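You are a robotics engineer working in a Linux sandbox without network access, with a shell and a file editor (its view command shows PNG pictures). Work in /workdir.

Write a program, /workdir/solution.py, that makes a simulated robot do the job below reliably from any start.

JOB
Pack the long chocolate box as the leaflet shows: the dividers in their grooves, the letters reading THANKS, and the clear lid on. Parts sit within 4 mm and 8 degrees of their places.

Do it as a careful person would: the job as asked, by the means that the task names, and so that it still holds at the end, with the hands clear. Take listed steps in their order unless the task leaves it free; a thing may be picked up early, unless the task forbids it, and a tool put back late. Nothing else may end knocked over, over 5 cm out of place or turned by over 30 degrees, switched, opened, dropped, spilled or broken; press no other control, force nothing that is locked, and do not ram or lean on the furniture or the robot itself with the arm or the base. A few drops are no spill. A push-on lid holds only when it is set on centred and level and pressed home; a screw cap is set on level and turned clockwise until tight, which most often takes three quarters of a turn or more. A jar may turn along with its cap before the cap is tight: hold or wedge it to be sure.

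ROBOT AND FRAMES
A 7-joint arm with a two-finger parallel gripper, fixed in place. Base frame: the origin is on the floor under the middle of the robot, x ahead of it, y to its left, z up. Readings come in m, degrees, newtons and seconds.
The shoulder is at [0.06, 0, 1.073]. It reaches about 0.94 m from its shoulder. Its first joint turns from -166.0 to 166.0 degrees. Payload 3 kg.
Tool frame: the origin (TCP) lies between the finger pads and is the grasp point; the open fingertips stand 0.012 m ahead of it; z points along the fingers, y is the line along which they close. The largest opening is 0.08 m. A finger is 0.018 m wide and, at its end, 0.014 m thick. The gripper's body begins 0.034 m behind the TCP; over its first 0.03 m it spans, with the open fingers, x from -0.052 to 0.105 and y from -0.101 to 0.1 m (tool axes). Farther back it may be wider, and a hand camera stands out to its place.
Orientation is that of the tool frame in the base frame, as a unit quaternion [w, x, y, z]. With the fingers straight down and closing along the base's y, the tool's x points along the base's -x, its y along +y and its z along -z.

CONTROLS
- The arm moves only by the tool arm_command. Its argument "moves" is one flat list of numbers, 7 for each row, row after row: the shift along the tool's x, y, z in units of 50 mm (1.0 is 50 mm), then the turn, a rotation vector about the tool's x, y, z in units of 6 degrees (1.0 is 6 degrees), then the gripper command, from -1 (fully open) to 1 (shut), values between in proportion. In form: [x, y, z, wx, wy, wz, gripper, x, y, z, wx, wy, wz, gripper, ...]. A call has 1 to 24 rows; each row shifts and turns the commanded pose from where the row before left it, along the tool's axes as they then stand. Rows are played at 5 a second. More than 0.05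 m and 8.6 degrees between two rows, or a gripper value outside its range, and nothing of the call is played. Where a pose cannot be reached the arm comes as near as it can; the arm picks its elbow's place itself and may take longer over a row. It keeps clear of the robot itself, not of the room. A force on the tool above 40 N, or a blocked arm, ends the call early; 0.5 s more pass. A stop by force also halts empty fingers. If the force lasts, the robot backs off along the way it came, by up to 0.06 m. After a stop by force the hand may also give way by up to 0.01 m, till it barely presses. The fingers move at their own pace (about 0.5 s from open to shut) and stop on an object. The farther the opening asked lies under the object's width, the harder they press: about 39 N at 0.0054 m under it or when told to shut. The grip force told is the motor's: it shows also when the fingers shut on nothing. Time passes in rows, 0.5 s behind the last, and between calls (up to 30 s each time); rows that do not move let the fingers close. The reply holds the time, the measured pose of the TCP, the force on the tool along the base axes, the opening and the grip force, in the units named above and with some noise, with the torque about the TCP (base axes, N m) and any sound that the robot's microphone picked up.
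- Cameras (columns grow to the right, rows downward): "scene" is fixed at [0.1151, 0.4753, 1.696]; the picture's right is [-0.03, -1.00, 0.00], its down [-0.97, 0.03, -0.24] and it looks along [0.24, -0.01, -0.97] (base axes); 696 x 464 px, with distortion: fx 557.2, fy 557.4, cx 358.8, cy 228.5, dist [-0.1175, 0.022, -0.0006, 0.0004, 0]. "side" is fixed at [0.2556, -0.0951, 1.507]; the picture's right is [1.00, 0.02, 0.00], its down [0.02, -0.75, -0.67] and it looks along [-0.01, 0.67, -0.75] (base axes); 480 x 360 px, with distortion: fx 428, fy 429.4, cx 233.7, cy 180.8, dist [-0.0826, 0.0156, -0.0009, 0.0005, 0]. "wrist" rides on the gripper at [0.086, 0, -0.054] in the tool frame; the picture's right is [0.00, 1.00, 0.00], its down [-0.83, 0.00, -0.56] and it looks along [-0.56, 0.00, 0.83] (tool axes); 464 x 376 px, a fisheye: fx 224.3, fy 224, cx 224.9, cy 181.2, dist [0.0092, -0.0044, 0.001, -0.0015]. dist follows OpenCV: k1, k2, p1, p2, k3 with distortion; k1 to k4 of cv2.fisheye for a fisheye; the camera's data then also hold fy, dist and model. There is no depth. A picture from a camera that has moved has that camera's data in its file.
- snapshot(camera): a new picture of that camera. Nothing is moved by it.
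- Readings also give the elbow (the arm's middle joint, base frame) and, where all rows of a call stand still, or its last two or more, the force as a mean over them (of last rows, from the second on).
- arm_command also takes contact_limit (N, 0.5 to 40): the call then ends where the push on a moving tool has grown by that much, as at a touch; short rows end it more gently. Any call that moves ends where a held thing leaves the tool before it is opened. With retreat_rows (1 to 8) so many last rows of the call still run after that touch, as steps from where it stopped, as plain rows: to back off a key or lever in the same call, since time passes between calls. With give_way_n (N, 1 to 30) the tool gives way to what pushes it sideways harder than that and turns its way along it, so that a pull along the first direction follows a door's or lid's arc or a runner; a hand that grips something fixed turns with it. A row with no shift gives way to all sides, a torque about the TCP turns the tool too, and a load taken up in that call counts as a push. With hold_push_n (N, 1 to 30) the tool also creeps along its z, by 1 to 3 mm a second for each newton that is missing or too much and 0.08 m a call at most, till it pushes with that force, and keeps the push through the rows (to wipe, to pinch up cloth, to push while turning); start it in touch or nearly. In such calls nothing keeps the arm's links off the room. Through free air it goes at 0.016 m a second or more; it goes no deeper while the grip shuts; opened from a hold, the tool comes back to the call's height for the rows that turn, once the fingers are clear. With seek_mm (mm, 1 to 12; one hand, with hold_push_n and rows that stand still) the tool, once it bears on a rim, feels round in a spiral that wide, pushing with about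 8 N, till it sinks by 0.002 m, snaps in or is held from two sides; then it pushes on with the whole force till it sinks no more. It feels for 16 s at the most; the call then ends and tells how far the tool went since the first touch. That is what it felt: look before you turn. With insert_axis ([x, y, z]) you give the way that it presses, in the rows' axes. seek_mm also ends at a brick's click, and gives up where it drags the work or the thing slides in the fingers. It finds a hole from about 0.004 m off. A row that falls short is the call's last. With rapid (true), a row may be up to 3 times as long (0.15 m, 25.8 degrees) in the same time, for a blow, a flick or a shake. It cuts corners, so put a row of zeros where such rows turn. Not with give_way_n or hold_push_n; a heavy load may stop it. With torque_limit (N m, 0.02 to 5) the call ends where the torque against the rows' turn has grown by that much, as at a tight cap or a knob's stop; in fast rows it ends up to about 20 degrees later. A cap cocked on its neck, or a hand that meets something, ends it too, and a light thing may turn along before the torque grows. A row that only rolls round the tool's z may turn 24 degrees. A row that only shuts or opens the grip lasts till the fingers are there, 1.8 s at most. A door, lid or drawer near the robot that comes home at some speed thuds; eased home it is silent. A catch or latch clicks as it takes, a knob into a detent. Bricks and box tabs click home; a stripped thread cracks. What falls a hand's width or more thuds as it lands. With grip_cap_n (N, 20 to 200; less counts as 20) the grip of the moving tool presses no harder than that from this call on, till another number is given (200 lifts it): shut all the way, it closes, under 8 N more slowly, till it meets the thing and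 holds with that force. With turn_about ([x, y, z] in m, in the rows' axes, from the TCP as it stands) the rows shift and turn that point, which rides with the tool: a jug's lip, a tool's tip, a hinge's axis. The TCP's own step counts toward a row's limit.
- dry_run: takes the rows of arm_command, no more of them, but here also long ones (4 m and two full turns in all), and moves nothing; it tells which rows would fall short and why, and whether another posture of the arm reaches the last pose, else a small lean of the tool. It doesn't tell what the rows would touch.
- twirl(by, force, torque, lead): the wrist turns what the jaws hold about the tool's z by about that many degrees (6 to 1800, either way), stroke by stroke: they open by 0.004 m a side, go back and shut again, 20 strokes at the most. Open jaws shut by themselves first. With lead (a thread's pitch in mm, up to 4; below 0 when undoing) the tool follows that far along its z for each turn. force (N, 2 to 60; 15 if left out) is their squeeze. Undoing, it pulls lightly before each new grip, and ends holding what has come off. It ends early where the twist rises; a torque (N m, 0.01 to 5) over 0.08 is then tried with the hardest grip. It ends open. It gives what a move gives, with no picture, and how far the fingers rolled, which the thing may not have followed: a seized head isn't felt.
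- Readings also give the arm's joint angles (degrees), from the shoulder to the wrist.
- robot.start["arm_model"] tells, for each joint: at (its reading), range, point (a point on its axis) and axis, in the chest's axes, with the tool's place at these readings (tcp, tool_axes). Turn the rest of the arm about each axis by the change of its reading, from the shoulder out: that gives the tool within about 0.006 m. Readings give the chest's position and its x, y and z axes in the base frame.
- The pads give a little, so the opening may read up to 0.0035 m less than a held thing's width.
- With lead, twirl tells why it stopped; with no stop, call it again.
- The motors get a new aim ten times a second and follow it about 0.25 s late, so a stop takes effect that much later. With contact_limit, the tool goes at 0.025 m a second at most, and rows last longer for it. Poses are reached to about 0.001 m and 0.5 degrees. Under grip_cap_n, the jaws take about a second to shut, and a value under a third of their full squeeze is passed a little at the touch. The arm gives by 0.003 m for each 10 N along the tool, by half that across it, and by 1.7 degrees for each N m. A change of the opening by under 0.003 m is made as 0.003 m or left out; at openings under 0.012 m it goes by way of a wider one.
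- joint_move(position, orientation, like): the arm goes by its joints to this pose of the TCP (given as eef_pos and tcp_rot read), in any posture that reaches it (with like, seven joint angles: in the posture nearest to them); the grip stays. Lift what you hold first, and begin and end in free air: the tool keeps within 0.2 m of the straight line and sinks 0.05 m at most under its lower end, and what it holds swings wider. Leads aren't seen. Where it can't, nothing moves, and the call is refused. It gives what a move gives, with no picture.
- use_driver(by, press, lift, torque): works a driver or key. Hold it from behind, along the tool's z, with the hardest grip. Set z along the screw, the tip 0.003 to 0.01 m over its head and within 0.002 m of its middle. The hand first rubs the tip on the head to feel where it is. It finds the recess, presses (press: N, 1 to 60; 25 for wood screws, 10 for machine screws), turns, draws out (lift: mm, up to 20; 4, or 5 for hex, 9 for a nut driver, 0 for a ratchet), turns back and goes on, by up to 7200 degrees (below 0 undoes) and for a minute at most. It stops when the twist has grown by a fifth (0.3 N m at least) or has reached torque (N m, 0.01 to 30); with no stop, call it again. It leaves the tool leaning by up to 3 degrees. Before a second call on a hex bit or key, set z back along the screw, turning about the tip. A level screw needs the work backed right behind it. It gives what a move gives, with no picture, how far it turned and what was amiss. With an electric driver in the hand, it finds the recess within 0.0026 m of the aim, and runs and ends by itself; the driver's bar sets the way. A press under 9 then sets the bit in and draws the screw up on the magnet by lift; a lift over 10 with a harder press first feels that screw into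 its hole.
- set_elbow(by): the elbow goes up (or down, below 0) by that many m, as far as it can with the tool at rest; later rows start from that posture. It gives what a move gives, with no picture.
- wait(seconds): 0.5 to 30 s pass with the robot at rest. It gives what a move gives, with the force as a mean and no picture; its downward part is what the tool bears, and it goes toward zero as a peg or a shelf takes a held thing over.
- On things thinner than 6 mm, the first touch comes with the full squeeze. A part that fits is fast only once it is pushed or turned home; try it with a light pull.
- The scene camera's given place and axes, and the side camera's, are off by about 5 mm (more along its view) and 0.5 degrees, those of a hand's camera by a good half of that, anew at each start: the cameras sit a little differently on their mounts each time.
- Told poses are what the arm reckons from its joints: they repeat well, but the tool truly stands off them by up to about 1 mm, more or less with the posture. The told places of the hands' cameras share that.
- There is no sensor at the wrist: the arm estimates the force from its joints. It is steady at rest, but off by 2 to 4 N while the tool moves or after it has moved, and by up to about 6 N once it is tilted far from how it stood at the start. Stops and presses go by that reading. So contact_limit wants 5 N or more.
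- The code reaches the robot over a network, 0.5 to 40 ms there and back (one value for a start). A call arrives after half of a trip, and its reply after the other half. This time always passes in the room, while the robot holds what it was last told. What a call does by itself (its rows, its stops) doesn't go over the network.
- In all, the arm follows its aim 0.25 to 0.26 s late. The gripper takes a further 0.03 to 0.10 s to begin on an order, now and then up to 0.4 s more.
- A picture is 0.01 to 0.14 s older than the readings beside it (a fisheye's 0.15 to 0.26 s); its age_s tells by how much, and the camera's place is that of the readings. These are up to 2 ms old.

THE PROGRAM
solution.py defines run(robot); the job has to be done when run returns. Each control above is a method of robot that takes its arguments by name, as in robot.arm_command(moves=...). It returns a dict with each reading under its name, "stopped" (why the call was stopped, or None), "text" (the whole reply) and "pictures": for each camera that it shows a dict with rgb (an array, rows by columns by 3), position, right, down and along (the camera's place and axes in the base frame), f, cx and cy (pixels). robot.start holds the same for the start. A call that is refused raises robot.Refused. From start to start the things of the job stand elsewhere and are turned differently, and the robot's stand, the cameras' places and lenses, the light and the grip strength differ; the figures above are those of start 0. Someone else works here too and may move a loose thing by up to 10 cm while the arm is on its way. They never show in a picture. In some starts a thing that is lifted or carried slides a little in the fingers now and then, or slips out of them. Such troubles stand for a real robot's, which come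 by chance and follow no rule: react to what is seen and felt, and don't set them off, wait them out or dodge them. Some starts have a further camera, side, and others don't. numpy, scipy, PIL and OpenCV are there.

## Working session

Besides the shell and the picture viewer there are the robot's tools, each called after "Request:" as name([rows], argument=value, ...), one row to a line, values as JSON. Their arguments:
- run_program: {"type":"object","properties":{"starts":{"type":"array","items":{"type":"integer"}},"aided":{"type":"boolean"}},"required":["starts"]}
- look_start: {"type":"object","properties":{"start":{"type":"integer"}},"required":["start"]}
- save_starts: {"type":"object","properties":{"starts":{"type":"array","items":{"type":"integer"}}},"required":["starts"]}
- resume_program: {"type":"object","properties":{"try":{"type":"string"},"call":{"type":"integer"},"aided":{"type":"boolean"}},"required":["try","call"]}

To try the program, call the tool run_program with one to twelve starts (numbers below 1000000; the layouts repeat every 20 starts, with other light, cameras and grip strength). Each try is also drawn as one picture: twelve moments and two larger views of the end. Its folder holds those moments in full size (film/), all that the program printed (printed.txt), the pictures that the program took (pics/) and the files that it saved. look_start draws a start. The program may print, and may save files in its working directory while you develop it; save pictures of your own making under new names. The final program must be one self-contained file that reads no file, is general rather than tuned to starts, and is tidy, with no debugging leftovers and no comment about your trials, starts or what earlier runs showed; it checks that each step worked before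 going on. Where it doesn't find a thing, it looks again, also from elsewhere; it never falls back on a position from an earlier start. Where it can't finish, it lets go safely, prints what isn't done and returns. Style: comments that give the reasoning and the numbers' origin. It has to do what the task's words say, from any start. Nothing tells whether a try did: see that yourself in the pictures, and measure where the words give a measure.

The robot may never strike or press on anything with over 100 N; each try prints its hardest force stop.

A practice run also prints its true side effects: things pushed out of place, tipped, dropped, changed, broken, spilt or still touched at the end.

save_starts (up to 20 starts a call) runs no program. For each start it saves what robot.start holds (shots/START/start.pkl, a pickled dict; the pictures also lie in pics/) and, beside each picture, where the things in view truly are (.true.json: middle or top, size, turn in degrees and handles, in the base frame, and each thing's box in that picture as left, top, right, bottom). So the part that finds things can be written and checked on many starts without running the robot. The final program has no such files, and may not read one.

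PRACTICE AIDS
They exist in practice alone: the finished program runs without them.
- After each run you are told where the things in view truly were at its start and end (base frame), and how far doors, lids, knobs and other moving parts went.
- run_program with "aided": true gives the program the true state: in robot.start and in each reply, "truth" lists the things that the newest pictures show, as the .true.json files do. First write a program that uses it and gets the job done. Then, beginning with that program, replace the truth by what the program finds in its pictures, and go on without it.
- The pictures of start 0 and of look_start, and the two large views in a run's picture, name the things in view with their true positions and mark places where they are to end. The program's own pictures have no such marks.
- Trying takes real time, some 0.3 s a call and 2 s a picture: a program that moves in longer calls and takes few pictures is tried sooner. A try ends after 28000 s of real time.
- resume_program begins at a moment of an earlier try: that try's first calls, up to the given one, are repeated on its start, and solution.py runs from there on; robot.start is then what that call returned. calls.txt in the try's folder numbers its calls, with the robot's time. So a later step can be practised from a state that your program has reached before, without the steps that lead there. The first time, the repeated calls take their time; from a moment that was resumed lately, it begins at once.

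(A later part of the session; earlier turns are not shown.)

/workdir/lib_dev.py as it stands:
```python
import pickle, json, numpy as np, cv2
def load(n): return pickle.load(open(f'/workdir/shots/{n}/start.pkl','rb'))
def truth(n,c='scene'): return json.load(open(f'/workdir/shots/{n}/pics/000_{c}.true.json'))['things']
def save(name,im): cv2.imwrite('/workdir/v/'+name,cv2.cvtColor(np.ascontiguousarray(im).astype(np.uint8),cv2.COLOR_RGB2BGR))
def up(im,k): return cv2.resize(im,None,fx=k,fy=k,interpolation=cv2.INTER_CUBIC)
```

```bash
cd /workdir; python3 -c "
from lib_dev import *
for i in range(6,20):
    d={}
    for c in ['scene','side','wrist']:
        for t in truth(i,c):
            if 'yaw' not in t or 'centre' not in t:
                print(t); continue
            d[(t['name'],tuple(t['centre']))]=t
    print('---',i)
    div=[]
    for t in d.values():
        if 'divider' in t['name']: 
            if t['name']=='card divider': div.append(t)
            elif i==7 or i==9: print(t)
            continue
        if 'wafer' in t['name']: continue
        if 'letter' in t['name'] and t['tilt']==0 and t['foot_top_z'][0]==.72: print(t['name'][:3],t['centre'][:2],end='; '); continue
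        print('\n',t['name'][:12],t['centre'],t['yaw'],t['tilt'],t['foot_top_z'], t['size'] if t['name'][:3] in('cho','set') and i<10 else '', end='; ')
    print('\n div',len(div),np.mean([t['centre'] for t in div],0).round(3),div[0]['yaw'],max([t['tilt'] for t in div]))
"; python3 -c "
from lib_dev import *
for c in ['scene','side','wrist']:
  for i in (1,3):
    for t in truth(i,c):
        if 'letter' not in t['name'] and t['name']!='card divider': print(t)
" | cut -c1-200 | sort -u
```

```text
{'name': 'peach wrapping sheet', 'centre': [0.1, 0.595, 0.62], 'corners': [[0.225, 0.47, 0.62], [0.225, 0.72, 0.62], [-0.025, 0.72, 0.62], [-0.025, 0.47, 0.62]], 'top_z': 0.621, 'own_corners': [[-0.025, 0.72, 0.62], [-0.025, 0.47, 0.62], [0.225, 0.47, 0.62], [0.225, 0.72, 0.62]], 'lies_open': 1.0, 'box': [174, 393, 259, 482]}
{'name': 'peach wrapping sheet', 'centre': [0.1, 0.595, 0.62], 'corners': [[0.225, 0.47, 0.62], [0.225, 0.72, 0.62], [-0.025, 0.72, 0.62], [-0.025, 0.47, 0.62]], 'top_z': 0.621, 'own_corners': [[-0.025, 0.72, 0.62], [-0.025, 0.47, 0.62], [0.225, 0.47, 0.62], [0.225, 0.72, 0.62]], 'lies_open': 1.0, 'box': [-17, 197, 39, 265]}
{'name': 'peach wrapping sheet', 'centre': [0.1, 0.595, 0.62], 'corners': [[0.225, 0.47, 0.62], [0.225, 0.72, 0.62], [-0.025, 0.72, 0.62], [-0.025, 0.47, 0.62]], 'top_z': 0.621, 'own_corners': [[-0.025, 0.72, 0.62], [-0.025, 0.47, 0.62], [0.225, 0.47, 0.62], [0.225, 0.72, 0.62]], 'lies_open': 1.0, 'box': [247, -29, 411, 116]}
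--- 6

 long chocola [0.535, 0.12, 0.729] -90.0 0 [0.72, 0.738] ; pin [0.368, -0.005]; yel [0.4, 0.124]; 
 green letter [0.664, -0.18, 0.736] -97.0 18 [0.72, 0.753] ; blu [0.389, 0.252]; 
 orange lette [0.508, -0.177, 0.735] 179.0 90 [0.72, 0.75] ; pur [0.456, 0.064]; 
 clear chocol [0.633, 0.149, 0.736] -76.0 0 [0.72, 0.752] ; 
 div 5 [0.509 0.38  0.743] -82.0 0
--- 7

 long chocola [0.354, 0.545, 0.729] -58.0 0 [0.72, 0.738] ; pin [0.225, 0.43]; yel [0.535, 0.49]; gre [0.338, 0.428]; 
 blue letter  [0.528, 0.334, 0.74] -166.0 0 [0.728, 0.753] ; ora [0.219, 0.518]; pur [0.301, 0.385]; 
 clear chocol [0.434, 0.622, 0.736] -44.0 0 [0.72, 0.752] ; 
 setting boar [0.469, 0.323, 0.724] -40.0 0 [0.72, 0.728] [0.13, 0.2, 0.008]; {'name': 'divider rack', 'centre': [0.243, 0.72, 0.729], 'size': [0.06, 0.18, 0.018], 'yaw': -58.0, 'tilt': 0, 'foot_top_z': [0.72, 0.738], 'box': [345, 50, 394, 149]}

 div 5 [0.243 0.72  0.743] -58.0 0
--- 8

 long chocola [0.735, 0.12, 0.729] -90.0 0 [0.72, 0.738] ; pin [0.594, 0.125]; yel [0.658, 0.018]; gre [0.656, 0.158]; 
 blue letter  [0.63, -0.107, 0.736] 114.0 19 [0.72, 0.753] ; ora [0.55, -0.025]; pur [0.627, 0.216]; 
 clear chocol [0.812, 0.152, 0.736] -88.0 0 [0.72, 0.752] ; 
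 div 5 [0.757 0.347 0.743] -100.0 0
--- 9

 long chocola [0.254, 0.562, 0.729] -51.0 0 [0.72, 0.738] ; pin [0.631, 0.562]; yel [0.15, 0.459]; 
 green letter [0.484, 0.472, 0.74] 132.0 0 [0.728, 0.753] ; blu [0.277, 0.319]; ora [0.231, 0.389]; 
 purple lette [0.441, 0.443, 0.74] 95.0 0 [0.728, 0.753] ; 
 clear chocol [0.315, 0.629, 0.736] -40.0 0 [0.72, 0.752] ; 
 setting boar [0.452, 0.378, 0.724] -52.0 0 [0.72, 0.728] [0.13, 0.2, 0.008]; {'name': 'divider rack', 'centre': [0.084, 0.656, 0.729], 'size': [0.06, 0.18, 0.018], 'yaw': -61.0, 'tilt': 0, 'foot_top_z': [0.72, 0.738], 'box': [354, -3, 423, 125]}

 div 5 [0.084 0.656 0.743] -61.0 0
--- 10

 long chocola [0.342, 0.461, 0.729] 138.0 0 [0.72, 0.738] ; 
 pink letter  [0.616, 0.371, 0.74] 111.0 0 [0.728, 0.753] ; yel [0.359, 0.315]; 
 green letter [0.54, 0.431, 0.74] 53.0 0 [0.728, 0.753] ; blu [0.45, 0.24]; 
 orange lette [0.513, 0.36, 0.74] 16.0 0 [0.728, 0.753] ; pur [0.294, 0.361]; 
 clear chocol [0.431, 0.567, 0.736] -37.0 0 [0.72, 0.752] ; 
 div 5 [0.25  0.67  0.743] -51.0 0
--- 11

 long chocola [0.29, 0.528, 0.729] -44.0 0 [0.72, 0.738] ; 
 pink letter  [0.5, 0.456, 0.74] -106.0 0 [0.728, 0.753] ; 
 yellow lette [0.331, 0.333, 0.736] 139.0 18 [0.72, 0.753] ; gre [0.276, 0.37]; blu [0.13, 0.488]; 
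 orange lette [0.519, 0.385, 0.74] 117.0 0 [0.728, 0.753] ; pur [0.182, 0.413]; 
 clear chocol [0.325, 0.624, 0.736] -42.0 0 [0.72, 0.752] ; 
 setting boar [0.449, 0.373, 0.724] -51.0 0 [0.72, 0.728] ; 
 chocolate le [0.401, 0.782, 0.853] -44.0 0 [0.72, 0.985] ; 
 div 5 [0.108 0.675 0.743] -43.0 0
--- 12

 long chocola [0.074, 0.728, 0.729] 55.0 0 [0.72, 0.738] ; 
 pink letter  [0.385, 0.306, 0.737] 157.0 23 [0.72, 0.754] ; yel [0.4, 0.242]; gre [0.649, 0.467]; blu [0.406, 0.398]; ora [0.31, 0.55]; pur [0.361, 0.438]; 
 clear chocol [0.442, 0.612, 0.736] -45.0 0 [0.72, 0.752] ; 
 div 5 [0.225 0.608 0.743] -50.0 0
--- 13

 long chocola [0.288, 0.37, 0.729] -121.0 0 [0.72, 0.738] ; pin [0.206, 0.437]; 
 yellow lette [0.483, 0.401, 0.74] -105.0 0 [0.728, 0.753] ; gre [0.298, 0.202]; blu [0.626, 0.438]; ora [0.365, 0.183]; pur [0.212, 0.51]; 
 clear chocol [0.348, 0.552, 0.736] -49.0 0 [0.72, 0.752] ; 
 setting boar [0.451, 0.3, 0.724] -46.0 0 [0.72, 0.728] ; 
 chocolate le [0.462, 0.655, 0.853] -46.0 0 [0.72, 0.985] ; 
 div 5 [0.116 0.656 0.743] -8.0 0
--- 14

 long chocola [0.32, 0.639, 0.729] 123.0 0 [0.72, 0.738] ; pin [0.611, 0.508]; yel [0.192, 0.58]; 
 green letter [0.39, 0.399, 0.739] -14.0 21 [0.72, 0.758] ; blu [0.25, 0.484]; ora [0.304, 0.422]; pur [0.475, 0.561]; 
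 clear chocol [0.428, 0.698, 0.736] -46.0 0 [0.72, 0.752] ; 
 div 5 [0.163 0.767 0.743] -57.0 0
--- 15

 long chocola [0.297, 0.354, 0.729] 139.0 0 [0.72, 0.738] ; pin [0.35, 0.494]; yel [0.35, 0.57]; gre [0.25, 0.516]; blu [0.251, 0.601]; ora [0.168, 0.527]; 
 purple lette [0.529, 0.423, 0.74] -137.0 0 [0.728, 0.753] ; 
 clear chocol [0.411, 0.638, 0.736] -42.0 0 [0.72, 0.752] ; 
 setting boar [0.48, 0.395, 0.724] -42.0 0 [0.72, 0.728] ; 
 div 5 [0.182 0.705 0.743] -32.0 0
--- 16

 long chocola [0.401, -0.257, 0.729] -136.0 0 [0.72, 0.738] ; pin [0.176, -0.271]; yel [0.321, -0.239]; gre [0.226, -0.228]; blu [0.347, -0.518]; ora [0.403, -0.352]; pur [0.334, -0.125]; 
 clear chocol [0.505, -0.334, 0.736] -134.0 0 [0.72, 0.752] ; 
 chocolate le [0.593, -0.471, 0.853] -135.0 0 [0.72, 0.985] ; 
 setting boar [0.262, -0.396, 0.724] -135.0 0 [0.72, 0.728] ; 
 div 5 [ 0.5   -0.035  0.743] -144.0 0
--- 17

 long chocola [0.375, 0.427, 0.729] 52.0 0 [0.72, 0.738] ; 
 pink letter  [0.472, 0.329, 0.74] 0.0 0 [0.728, 0.753] ; yel [0.435, 0.232]; gre [0.361, 0.539]; blu [0.664, 0.438]; ora [0.611, 0.47]; pur [0.267, 0.489]; 
 clear chocol [0.442, 0.612, 0.736] -45.0 0 [0.72, 0.752] ; 
 div 5 [0.228 0.632 0.743] -77.0 0
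--- 18

 long chocola [0.331, 0.426, 0.729] -160.0 0 [0.72, 0.738] ; pin [0.253, 0.291]; yel [0.63, 0.448]; gre [0.368, 0.217]; blu [0.191, 0.46]; ora [0.593, 0.409]; 
 purple lette [0.476, 0.231, 0.737] -44.0 21 [0.72, 0.754] ; 
 clear chocol [0.407, 0.576, 0.736] -45.0 0 [0.72, 0.752] ; 
 setting boar [0.467, 0.332, 0.724] -45.0 0 [0.72, 0.728] ; 
 chocolate le [0.503, 0.686, 0.853] -47.0 0 [0.72, 0.985] ; 
 div 5 [0.175 0.688 0.743] -33.0 0
--- 19

 long chocola [0.507, 0.18, 0.729] -90.0 0 [0.72, 0.738] ; pin [0.435, 0.057]; yel [0.427, 0.254]; 
 green letter [0.639, -0.129, 0.739] -136.0 21 [0.719, 0.758] ; blu [0.612, 0.27]; ora [0.588, 0.127]; pur [0.583, 0.061]; 
 clear chocol [0.693, 0.173, 0.736] -90.0 0 [0.72, 0.752] ; 
 div 5 [0.565 0.379 0.743] -96.0 0
{'name': 'chocolate leaflet', 'centre': [0.699, 0.12, 0.853], 'size': [0.42, 0.193, 0.265], 'yaw': -90.0, 'tilt': 0, 'foot_top_z': [0.72, 0.985], 'box': [-16, 61, 168, 278]}
{'name': 'chocolate leaflet', 'centre': [0.699, 0.12, 0.853], 'size': [0.42, 0.193, 0.265], 'yaw': -90.0, 'tilt': 0, 'foot_top_z': [0.72, 0.985], 'box': [414, -6, 612, 228]}
{'name': 'chocolate leaflet', 'centre': [0.699, 0.12, 0.853], 'size': [0.42, 0.193, 0.265], 'yaw': -90.0, 'tilt': 0, 'foot_top_z': [0.72, 0.985], 'box': [92, 171, 366, 328]}
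{'name': 'clear chocolate box lid', 'centre': [0.272, 0.478, 0.736], 'size': [0.222, 0.05, 0.032], 'yaw': 134.0, 'tilt': 0, 'foot_top_z': [0.72, 0.752], 'box': [196, 96, 330, 217]}
{'name': 'clear chocolate box lid', 'centre': [0.272, 0.478, 0.736], 'size': [0.222, 0.05, 0.032], 'yaw': 134.0, 'tilt': 0, 'foot_top_z': [0.72, 0.752], 'box': [206, 182, 277, 259]}
{'name': 'clear chocolate box lid', 'centre': [0.272, 0.478, 0.736], 'size': [0.222, 0.05, 0.032], 'yaw': 134.0, 'tilt': 0, 'foot_top_z': [0.72, 0.752], 'box': [337, 243, 392, 278]}
{'name': 'clear chocolate box lid', 'centre': [0.55, 0.151, 0.736], 'size': [0.222, 0.05, 0.032], 'yaw': -87.0, 'tilt': 0, 'foot_top_z': [0.72, 0.752], 'box': [122, 176, 175, 259]}
{'name': 'clear chocolate box lid', 'centre': [0.55, 0.151, 0.736], 'size': [0.222, 0.05, 0.032], 'yaw': -87.0, 'tilt': 0, 'foot_top_z': [0.72, 0.752], 'box': [188, 125, 327, 167]}
{'name': 'clear chocolate box lid', 'centre': [0.55, 0.151, 0.736], 'size': [0.222, 0.05, 0.032], 'yaw': -87.0, 'tilt': 0, 'foot_top_z': [0.72, 0.752], 'box': [449, 186, 460, 198]}
{'name': 'divider rack', 'centre': [0.177, 0.671, 0.729], 'size': [0.06, 0.18, 0.018], 'yaw': -25.0, 'tilt': 0, 'foot_top_z': [0.72, 0.738], 'box': [191, 149, 256, 188]}
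{'name': 'divider rack', 'centre': [0.177, 0.671, 0.729], 'size': [0.06, 0.18, 0.018], 'yaw': -25.0, 'tilt': 0, 'foot_top_z': [0.72, 0.738], 'box': [251, 176, 281, 251]}
{'name': 'divider rack', 'centre': [0.177, 0.671, 0.729], 'size': [0.06, 0.18, 0.018], 'yaw': -25.0, 'tilt': 0, 'foot_top_z': [0.72, 0.738], 'box': [324, 56, 418, 151]}
{'name': 'divider rack', 'centre': [0.351, 0.335, 0.729], 'size': [0.06, 0.18, 0.018], 'yaw': -86.0, 'tilt': 0, 'foot_top_z': [0.72, 0.738], 'box': [160, 285, 252, 330]}
{'name': 'divider rack', 'centre': [0.351, 0.335, 0.729], 'size': [0.06, 0.18, 0.018], 'yaw': -86.0, 'tilt': 0, 'foot_top_z': [0.72, 0.738], 'box': [286, 102, 351, 164]}
{'name': 'divider rack', 'centre': [0.351, 0.335, 0.729], 'size': [0.06, 0.18, 0.018], 'yaw': -86.0, 'tilt': 0, 'foot_top_z': [0.72, 0.738], 'box': [321, -26, 422, 105]}
{'name': 'long chocolate box', 'centre': [0.333, 0.165, 0.729], 'size': [0.231, 0.059, 0.018], 'yaw': -87.0, 'tilt': 0, 'foot_top_z': [0.72, 0.738], 'box': [187, -13, 358, 47]}
{'name': 'long chocolate box', 'centre': [0.333, 0.165, 0.729], 'size': [0.231, 0.059, 0.018], 'yaw': -87.0, 'tilt': 0, 'foot_top_z': [0.72, 0.738], 'box': [211, 201, 256, 290]}
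{'name': 'long chocolate box', 'centre': [0.333, 0.165, 0.729], 'size': [0.231, 0.059, 0.018], 'yaw': -87.0, 'tilt': 0, 'foot_top_z': [0.72, 0.738], 'box': [343, 160, 394, 245]}
{'name': 'long chocolate box', 'centre': [0.374, 0.546, 0.729], 'size': [0.231, 0.059, 0.018], 'yaw': -46.0, 'tilt': 0, 'foot_top_z': [0.72, 0.738], 'box': [232, 158, 347, 246]}
{'name': 'long chocolate box', 'centre': [0.374, 0.546, 0.729], 'size': [0.231, 0.059, 0.018], 'yaw': -46.0, 'tilt': 0, 'foot_top_z': [0.72, 0.738], 'box': [254, 179, 334, 249]}
{'name': 'long chocolate box', 'centre': [0.374, 0.546, 0.729], 'size': [0.231, 0.059, 0.018], 'yaw': -46.0, 'tilt': 0, 'foot_top_z': [0.72, 0.738], 'box': [315, 190, 413, 234]}
{'name': 'setting board', 'centre': [0.43, -0.102, 0.724], 'size': [0.13, 0.2, 0.008], 'yaw': -93.0, 'tilt': 0, 'foot_top_z': [0.72, 0.728], 'box': [185, 135, 266, 182]}
{'name': 'setting board', 'centre': [0.43, -0.102, 0.724], 'size': [0.13, 0.2, 0.008], 'yaw': -93.0, 'tilt': 0, 'foot_top_z': [0.72, 0.728], 'box': [401, 228, 504, 319]}
{'name': 'setting board', 'centre': [0.43, -0.102, 0.724], 'size': [0.13, 0.2, 0.008], 'yaw': -93.0, 'tilt': 0, 'foot_top_z': [0.72, 0.728], 'box': [44, 8, 159, 144]}
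{'name': 'setting board', 'centre': [0.501, 0.367, 0.724], 'size': [0.13, 0.2, 0.008], 'yaw': -48.0, 'tilt': 0, 'foot_top_z': [0.72, 0.728], 'box': [141, 211, 249, 280]}
{'name': 'setting board', 'centre': [0.501, 0.367, 0.724], 'size': [0.13, 0.2, 0.008], 'yaw': -48.0, 'tilt': 0, 'foot_top_z': [0.72, 0.728], 'box': [276, 244, 405, 329]}
{'name': 'setting board', 'centre': [0.501, 0.367, 0.724], 'size': [0.13, 0.2, 0.008], 'yaw': -48.0, 'tilt': 0, 'foot_top_z': [0.72, 0.728], 'box': [413, 199, 485, 292]}
```

View /workdir/runs/002_start6/pics/000_side.png

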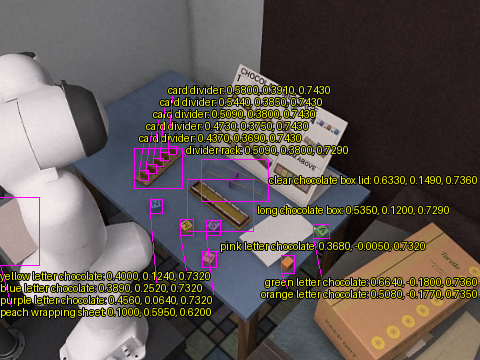

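```bash
cd /workdir; cat > solution.py <<'E'
import numpy as np, pickle, time
from scipy.spatial.transform import Rotation as Rot
def Rq(q): return Rot.from_quat([q[1],q[2],q[3],q[0]]).as_matrix()
def down(yaw,pitch=0):
    c,s=np.cos(np.radians(yaw)),np.sin(np.radians(yaw))
    R=np.array([[c,s,0],[s,-c,0],[0,0,-1.]]).T
    return R@Rot.from_euler('y',pitch,degrees=True).as_matrix()
def run(robot):
    S={'r':robot.start}; log=[]
    def go(p,R,g=-1,**k):
        r=S['r']; p0=np.array(r['eef_pos']); R0=Rq(r['tcp_rot'])
        rv=Rot.from_matrix(R0.T@R).as_rotvec(); d=np.array(p)-p0
        n=int(max(1,np.ceil(np.linalg.norm(d)/.045),np.ceil(np.degrees(np.linalg.norm(rv))/8)))
        rows=[]
        for i in range(n):
            Ri=R0@Rot.from_rotvec(rv*i/n).as_matrix()
            rows.append(list(Ri.T@d/n/.05)+list(np.degrees(rv)/n/6)+[g])
        for i in range(0,n,24):
            t=time.time()
            S['r']=r=robot.arm_command(moves=[float(x) for w in rows[i:i+24] for x in w],**k)
        print('go',np.round(p,4),r['eef_pos'],np.degrees(Rot.from_matrix(Rq(r['tcp_rot']).T@R).as_rotvec()).round(2),r['joint angles'],r['stopped'],list(r.get('pictures',{})),r['time_s'],round(time.time()-t,2))
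    def snap(c='wrist'):
        t=time.time()
        r=robot.snapshot(camera=c); log.append({k:(dict((a,dict(b)) for a,b in v.items()) if k=='pictures' else v) for k,v in r.items()}); print('snap',len(log)-1,list(r),round(time.time()-t,2)); return r
    T={t['name']:t for t in robot.start['truth']}
    print(robot.start['truth'])
    box=T['long chocolate box']; b=np.array(box['centre'])
    def look(c,yaw,h,pitch=0,back=0):
        R=down(yaw,pitch); p=np.array([c[0],c[1],.72+h])-R[:,0]*back
        go(p,R); go(p,R); print(S['r']['text']) if not log else 0
        snap()
    y=box['yaw']
    look(b,180,.2)
    look(b,y-90,.12,back=0.02)
    look(b,y-90,.07,back=0.02)
    look(b,y-90,.045,back=0.0)
    u=np.array([np.cos(np.radians(y)),np.sin(np.radians(y)),0])
    look(b+u*.07,y-90,.045,back=0.0)
    look(b-u*.07,y-90,.045,back=0.0)
    look(b,y-90,.1)
    look(b,y-180,.07)
    look(b-u*.08,y-180,.06)
    look(b,y-180,.12)
    c=np.mean([t['centre'] for t in robot.start['truth'] if t['name']=='card divider'],0)
    look(c,180,.12)
    look(c,125,.07)
    look(c,215,.07)
    l=T['clear chocolate box lid']['centre']
    look(l,225,.2,back=-.04)
    look(l,225,.1,back=-.04)
    look(l,225,.15,back=-.04)
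    look(T['pink letter chocolate']['centre'],200,.15)
    look(T['pink letter chocolate']['centre'],200,.06)
    go(S['r']['eef_pos'],Rq(S['r']['tcp_rot']),g=1); go(S['r']['eef_pos'],Rq(S['r']['tcp_rot']),g=1); snap()
    look(T['green letter chocolate']['centre'],200,.06)
    look(T['orange letter chocolate']['centre'],200,.07)
    look(T['orange letter chocolate']['centre'],200,.15)
    print(robot.dry_run(moves=[0,0,-20,0,0,0,-1]))
    pickle.dump(log,open('tour.pkl','wb'))
E
```

```text
(no output)
```

Request:
run_program(starts=[0], aided=true)

```text
start 0: the program ran to its end; ended at 51 s after 67 calls; force stops 0; side effects: none; picture: runs/003_start0/film.png
truly, at the start (base frame, m): long chocolate box middle [0.326, 0.519, 0.729], turned -64.0 degrees; card divider middle [0.198, 0.667, 0.743], turned -55.0 degrees; card divider middle [0.228, 0.687, 0.743], turned -55.0 degrees; card divider middle [0.257, 0.708, 0.743], turned -55.0 degrees; card divider middle [0.287, 0.728, 0.743], turned -55.0 degrees; card divider middle [0.316, 0.749, 0.743], turned -55.0 degrees; pink letter chocolate middle [0.316, 0.373, 0.732], turned 110.0 degrees; yellow letter chocolate middle [0.376, 0.279, 0.732], turned 66.0 degrees; green letter chocolate middle [0.336, 0.316, 0.732], turned 141.0 degrees; blue letter chocolate middle [0.167, 0.514, 0.732], turned 32.0 degrees; orange letter chocolate middle [0.463, 0.32, 0.74], turned 57.0 degrees; purple letter chocolate middle [0.57, 0.499, 0.732], turned -90.0 degrees; clear chocolate box lid middle [0.433, 0.598, 0.736], turned -39.0 degrees
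truly, at the end (base frame, m): long chocolate box middle [0.326, 0.519, 0.729], turned -64.0 degrees; card divider middle [0.198, 0.667, 0.743], turned -55.0 degrees; card divider middle [0.228, 0.687, 0.743], turned -55.0 degrees; card divider middle [0.257, 0.708, 0.743], turned -55.0 degrees; card divider middle [0.287, 0.728, 0.743], turned -55.0 degrees; card divider middle [0.316, 0.749, 0.743], turned -55.0 degrees; pink letter chocolate middle [0.316, 0.373, 0.732], turned 110.0 degrees; yellow letter chocolate middle [0.376, 0.279, 0.732], turned 66.0 degrees; green letter chocolate middle [0.336, 0.316, 0.732], turned 141.0 degrees; blue letter chocolate middle [0.167, 0.514, 0.732], turned 32.0 degrees; orange letter chocolate middle [0.463, 0.32, 0.74], turned 57.0 degrees; purple letter chocolate middle [0.57, 0.499, 0.732], turned -90.0 degrees; clear chocolate box lid middle [0.433, 0.598, 0.736], turned -39.0 degrees; setting board middle [0.502, 0.368, 0.724], turned -45.0 degrees; sealed wafer carton middle [0.825, 0.165, 0.791], turned -60.0 degrees; chocolate leaflet middle [0.528, 0.737, 0.853], turned -46.0 degrees
rm is stretched; short by 0.425 m and 0.0 degrees; no clear posture reaches the last pose from here)', 'truth': [{'name': 'long chocolate box', 'centre': [0.326, 0.519, 0.729], 'size': [0.231, 0.059, 0.018], 'yaw': -64.0, 'tilt': 0, 'foot_top_z': [0.72, 0.738]}, {'name': 'card divider', 'centre': [0.198, 0.667, 0.743], 'size': [0.038, 0.002, 0.026], 'yaw': -55.0, 'tilt': 0, 'foot_top_z': [0.73, 0.756]}, {'name': 'card divider', 'centre': [0.228, 0.687, 0.743], 'size': [0.038, 0.002, 0.026], 'yaw': -55.0, 'tilt': 0, 'foot_top_z': [0.73, 0.756]}, {'name': 'card divider', 'centre': [0.257, 0.708, 0.743], 'size': [0.038, 0.002, 0.026], 'yaw':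 -55.0, 'tilt': 0, 'foot_top_z': [0.73, 0.756]}, {'name': 'card divider', 'centre': [0.287, 0.728, 0.743], 'size': [0.038, 0.002, 0.026], 'yaw': -55.0, 'tilt': 0, 'foot_top_z': [0.73, 0.756]}, {'name': 'card divider', 'centre': [0.316, 0.749, 0.743], 'size': [0.038, 0.002, 0.026], 'yaw': -55.0, 'tilt': 0, 'foot_top_z': [0.73, 0.756]}, {'name': 'pink letter chocolate', 'centre': [0.316, 0.373, 0.732], 'size': [0.03, 0.03, 0.025], 'yaw': 110.0, 'tilt': 0, 'foot_top_z': [0.72, 0.745]}, {'name': 'yellow letter chocolate', 'centre': [0.376, 0.279, 0.732], 'size': [0.03, 0.03, 0.025], 'yaw': 66.0, 'tilt': 0, 'foot_top_z': [0.72, 0.745]}, {'name': 'green letter chocolate', 'centre': [0.336, 0.316, 0.732], 'size': [0.03, 0.03, 0.025], 'yaw': 141.0, 'tilt': 0, 'foot_top_z': [0.72, 0.745]}, {'name': 'blue letter chocolate', 'centre': [0.167, 0.514, 0.732], 'size': [0.03, 0.03, 0.025], 'yaw': 32.0, 'tilt': 0, 'foot_top_z': [0.72, 0.745]}, {'name': 'orange letter chocolate', 'centre': [0.463, 0.32, 0.74], 'size': [0.03, 0.03, 0.025], 'yaw': 57.0, 'tilt': 0, 'foot_top_z': [0.728, 0.753]}, {'name': 'purple letter chocolate', 'centre': [0.57, 0.499, 0.732], 'size': [0.03, 0.03, 0.025], 'yaw': -90.0, 'tilt': 0, 'foot_top_z': [0.72, 0.745]}, {'name': 'clear chocolate box lid', 'centre': [0.433, 0.598, 0.736], 'size': [0.222, 0.05, 0.032], 'yaw': -39.0, 'tilt': 0, 'foot_top_z': [0.72, 0.752]}, {'name': 'setting board', 'centre': [0.502, 0.368, 0.724], 'size': [0.13, 0.2, 0.008], 'yaw': -45.0, 'tilt': 0, 'foot_top_z': [0.72, 0.728]}, {'name': 'sealed wafer carton', 'centre': [0.825, 0.165, 0.791], 'size': [0.195, 0.4, 0.14], 'yaw': -60.0, 'tilt': 1, 'foot_top_z': [0.72, 0.863]}, {'name': 'chocolate leaflet', 'centre': [0.528, 0.737, 0.853], 'size': [0.42, 0.193, 0.265], 'yaw': -46.0, 'tilt':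 0, 'foot_top_z': [0.72, 0.985]}], 'pictures': {}}
```

```bash
cd /workdir; ls runs/003_start0 runs/003_start0/pics | head -30; cut -c1-260 runs/003_start0/printed.txt | head -50; head -5 runs/003_start0/calls.txt | cut -c1-200; find . -name tour.pkl
```

```text
runs/003_start0:
calls.txt
film
film.png
pics
printed.txt
solution.py
tour.pkl

runs/003_start0/pics:
000_scene.json
000_scene.png
000_side.json
000_side.png
000_wrist.json
000_wrist.png
003_wrist.json
003_wrist.png
007_wrist.json
007_wrist.png
010_wrist.json
010_wrist.png
013_wrist.json
013_wrist.png
016_wrist.json
016_wrist.png
020_wrist.json
020_wrist.png
023_wrist.json
023_wrist.png
[{'name': 'long chocolate box', 'centre': [0.326, 0.519, 0.729], 'size': [0.231, 0.059, 0.018], 'yaw': -64.0, 'tilt': 0, 'foot_top_z': [0.72, 0.738]}, {'name': 'card divider', 'centre': [0.198, 0.667, 0.743], 'size': [0.038, 0.002, 0.026], 'yaw': -55.0, 'tilt'
go [0.326 0.519 0.92 ] [0.3262, 0.5189, 0.9193] [-0.23 -0.23  0.11] [47.1, 18.0, 16.1, 119.4, -7.0, 43.8, 67.5] None [] 2.2 2.14
go [0.326 0.519 0.92 ] [0.326, 0.5195, 0.9205] [0. 0. 0.] [47.2, 17.9, 16.1, 119.4, -7.1, 43.6, 67.7] None [] 2.9 0.96
time_s: 2.9
eef_pos: [0.326, 0.5195, 0.9205]
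tcp_rot: [0.0, 0.0, 1.0, 0.0]
force: [-0.4, 0.2, -2.2]
moment: [-0.12, -0.07, 0.02]
grip_width: 0.08
gripper_force: 0.0
joint angles: [47.2, 17.9, 16.1, 119.4, -7.1, 43.6, 67.7]
elbow: [0.16, 0.1419, 1.3489]
joints allow a turn about the tool's z of: [60.0, -310.0]
chest position: [0.0, 0.0002, 1.073]
chest axes: [[1.0, 0.0, 0.0], [0.0, 1.0, 0.0], [0.0, 0.0, 1.0]]
snap 0 ['stopped', 'text', 'taken', 'truth', 'pictures'] 0.68
go [0.344  0.5278 0.84  ] [0.3443, 0.5276, 0.8411] [-0.03  0.11  0.24] [44.4, 29.4, 17.3, 116.3, -14.4, 36.3, 45.1] None [] 4.3 1.17
go [0.344  0.5278 0.84  ] [0.344, 0.5272, 0.8394] [-0.03  0.11 -0.46] [44.6, 29.5, 17.1, 116.3, -14.4, 36.1, 45.8] None [] 5.0 0.6
snap 1 ['stopped', 'text', 'taken', 'truth', 'pictures'] 0.71
go [0.344  0.5278 0.79  ] [0.3434, 0.5288, 0.7899] [-0.05  0.22  0.02] [46.4, 35.7, 14.9, 114.9, -16.9, 31.3, 47.2] None [] 6.0 1.22
go [0.344  0.5278 0.79  ] [0.3442, 0.5276, 0.7902] [ 0.27 -0.17  0.13] [45.8, 35.7, 15.4, 114.9, -16.5, 31.5, 46.4] None [] 6.8 0.85
snap 2 ['stopped', 'text', 'taken', 'truth', 'pictures'] 0.57
go [0.326 0.519 0.765] [0.3262, 0.5182, 0.7646] [-0.25  0.06 -0.12] [48.2, 37.1, 13.5, 117.4, -18.3, 27.6, 49.5] None [] 7.5 0.85
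go [0.326 0.519 0.765] [0.3258, 0.5199, 0.7647] [-0.09 -0.14 -0.12] [48.1, 37.2, 13.8, 117.2, -18.1, 27.7, 49.4] None [] 8.3 0.68
snap 3 ['stopped', 'text', 'taken', 'truth', 'pictures'] 0.54
go [0.3567 0.4561 0.765 ] [0.3568, 0.456, 0.7653] [0.53 0.24 0.02] [41.5, 32.8, 13.4, 126.1, -18.3, 22.5, 43.7] None [] 9.3 1.2
go [0.3567 0.4561 0.765 ] [0.357, 0.4561, 0.7651] [-0.09 -0.14  0.02] [41.8, 32.9, 13.2, 125.7, -18.4, 23.3, 43.9] None [] 10.0 0.77
snap 4 ['stopped', 'text', 'taken', 'truth', 'pictures'] 0.54
go [0.2953 0.5819 0.765 ] [0.2948, 0.5812, 0.7644] [-0.33 -0.08 -0.12] [54.3, 42.2, 13.7, 107.2, -17.4, 32.9, 53.4] None [] 11.4 2.01
go [0.2953 0.5819 0.765 ] [0.2947, 0.5822, 0.765] [-0.09 -0.14  0.02] [54.2, 42.3, 13.9, 107.1, -17.3, 32.8, 53.3] None [] 12.1 0.91
snap 5 ['stopped', 'text', 'taken', 'truth', 'pictures'] 0.56
go [0.326 0.519 0.82 ] [0.3273, 0.5181, 0.8197] [0.53 0.24 0.49] [45.9, 29.8, 16.3, 119.9, -14.8, 31.7, 46.2] None [] 13.1 0.83
go [0.326 0.519 0.82 ] [0.3251, 0.5198, 0.8196] [ 0.    0.   -0.12] [46.5, 29.9, 16.0, 119.3, -14.9, 32.6, 47.1] None [] 13.9 0.63
snap 6 ['stopped', 'text', 'taken', 'truth', 'pictures'] 0.54
go [0.326 0.519 0.79 ] [0.3271, 0.5187, 0.7908] [-0.29  0.18 -0.27] [74.6, 33.2, -11.3, 118.4, 12.5, 29.8, 118.6] None [] 16.9 3.15
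go [0.326 0.519 0.79 ] [0.326, 0.5185, 0.7894] [0.22 0.13 0.15] [76.4, 33.5, -12.8, 118.7, 14.1, 29.2, 117.2] None [] 17.6 1.01
snap 7 ['stopped', 'text', 'taken', 'truth', 'pictures'] 0.61
go [0.2909 0.5909 0.78  ] [0.2907, 0.5911, 0.7796] [0.09 0.35 0.09] [91.1, 43.3, -23.1, 105.5, 26.3, 36.7, 116.1] None [] 18.6 1.13
go [0.2909 0.5909 0.78  ] [0.2902, 0.5907, 0.7802] [-0.05 -0.51  0.15] [92.1, 43.4, -24.1, 105.7, 28.8, 36.7, 114.2] None [] 19.3 1.01
snap 8 ['stopped', 'text', 'taken', 'truth', 'pictures'] 0.56
go [0.326 0.519 0.84 ] [0.3265, 0.5194, 0.8403] [ 0.26 -0.02 -0.17] [96.1, 31.2, -33.0, 119.0, 27.6, 37.1, 108.6] None [] 20.5 1.31
go [0.326 0.519 0.84 ] [0.3255, 0.5193, 0.8399] [-0.49  0.3  -0.17] [95.9, 31.4, -33.0, 118.5, 27.3, 38.3, 108.9] None [] 21.2 0.68
snap 9 ['stopped', 'text', 'taken', 'truth', 'pictures'] 0.59
go [0.2572 0.7078 0.84  ] [0.2562, 0.7075, 0.8401] [-0.11  0.    0.23] [87.2, 50.6, -17.1, 78.5, 16.4, 53.4, 66.0] None [] 23.6 1.88
go [0.2572 0.7078 0.84  ] [0.2576, 0.7077, 0.8401] [ 0.11 -0.11  0.  ] [87.0, 50.6, -17.0, 78.4, 16.5, 53.3, 66.1] None [] 24.4 1.2
snap 10 ['stopped', 'text', 'taken', 'truth', 'pictures'] 0.64
go [0.2572 0.7078 0.79  ] [0.2575, 0.708, 0.7896] [ 0.2  -0.11 -0.28] [92.1, 57.6, -24.1, 76.6, 26.2, 51.0, 116.8] None [] 26.4 2.51
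go [0.2572 0.7078 0.79  ] [0.2579, 0.7079, 0.7906] [ 0.2  -0.11 -0.13] [92.1, 57.5, -24.1, 76.7, 26.1, 51.1, 116.6] None [] 27.1 0.89
snap 11 ['stopped', 'text', 'taken', 'truth', 'pictures'] 0.58
go [0.2572 0.7078 0.79  ] [0.2568, 0.7079, 0.79] [-0.33 -0.1   0.28] [81.0, 54.9, -8.6, 76.8, 9.2, 49.2, 34.6] None [] 30.2 3.4
1 2.2 s arm_command
2 2.9 s arm_command
3 3.0 s snapshot
4 4.3 s arm_command
5 5.0 s arm_command
./runs/003_start0/tour.pkl
```

```bash
cd /workdir; python3 -c "
from lib_dev import *
L=pickle.load(open('runs/003_start0/tour.pkl','rb'))
ims=[l['pictures']['wrist']['rgb'] for l in L]
print(len(ims)); print(L[3]['text'],L[3]['taken'],{k:v for k,v in L[3]['pictures']['wrist'].items() if k!='rgb'})
def grid(ix,n,k):
    a=[up(ims[i],k) for i in ix]
    return np.vstack([np.hstack(a[i:i+n]) for i in range(0,len(a),n)])
save('a.png',grid([1,3,8,11],2,1.8))
save('b.png',grid([12,14,18,20],2,1.8))
"
```

```text
22
taken  {'position': array([0.2489, 0.4821, 0.818 ]), 'right': array([-0.4364,  0.8997, -0.0026]), 'down': array([0.7442, 0.3625, 0.5609]), 'along': array([ 0.5056,  0.243 , -0.8278]), 'f': 224.3, 'cx': 224.9, 'cy': 181.2, 'fy': 224.0, 'dist': array([ 0.0092, -0.0044,  0.001 , -0.0015]), 'model': 'fisheye', 'age_s': 0.209}
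```

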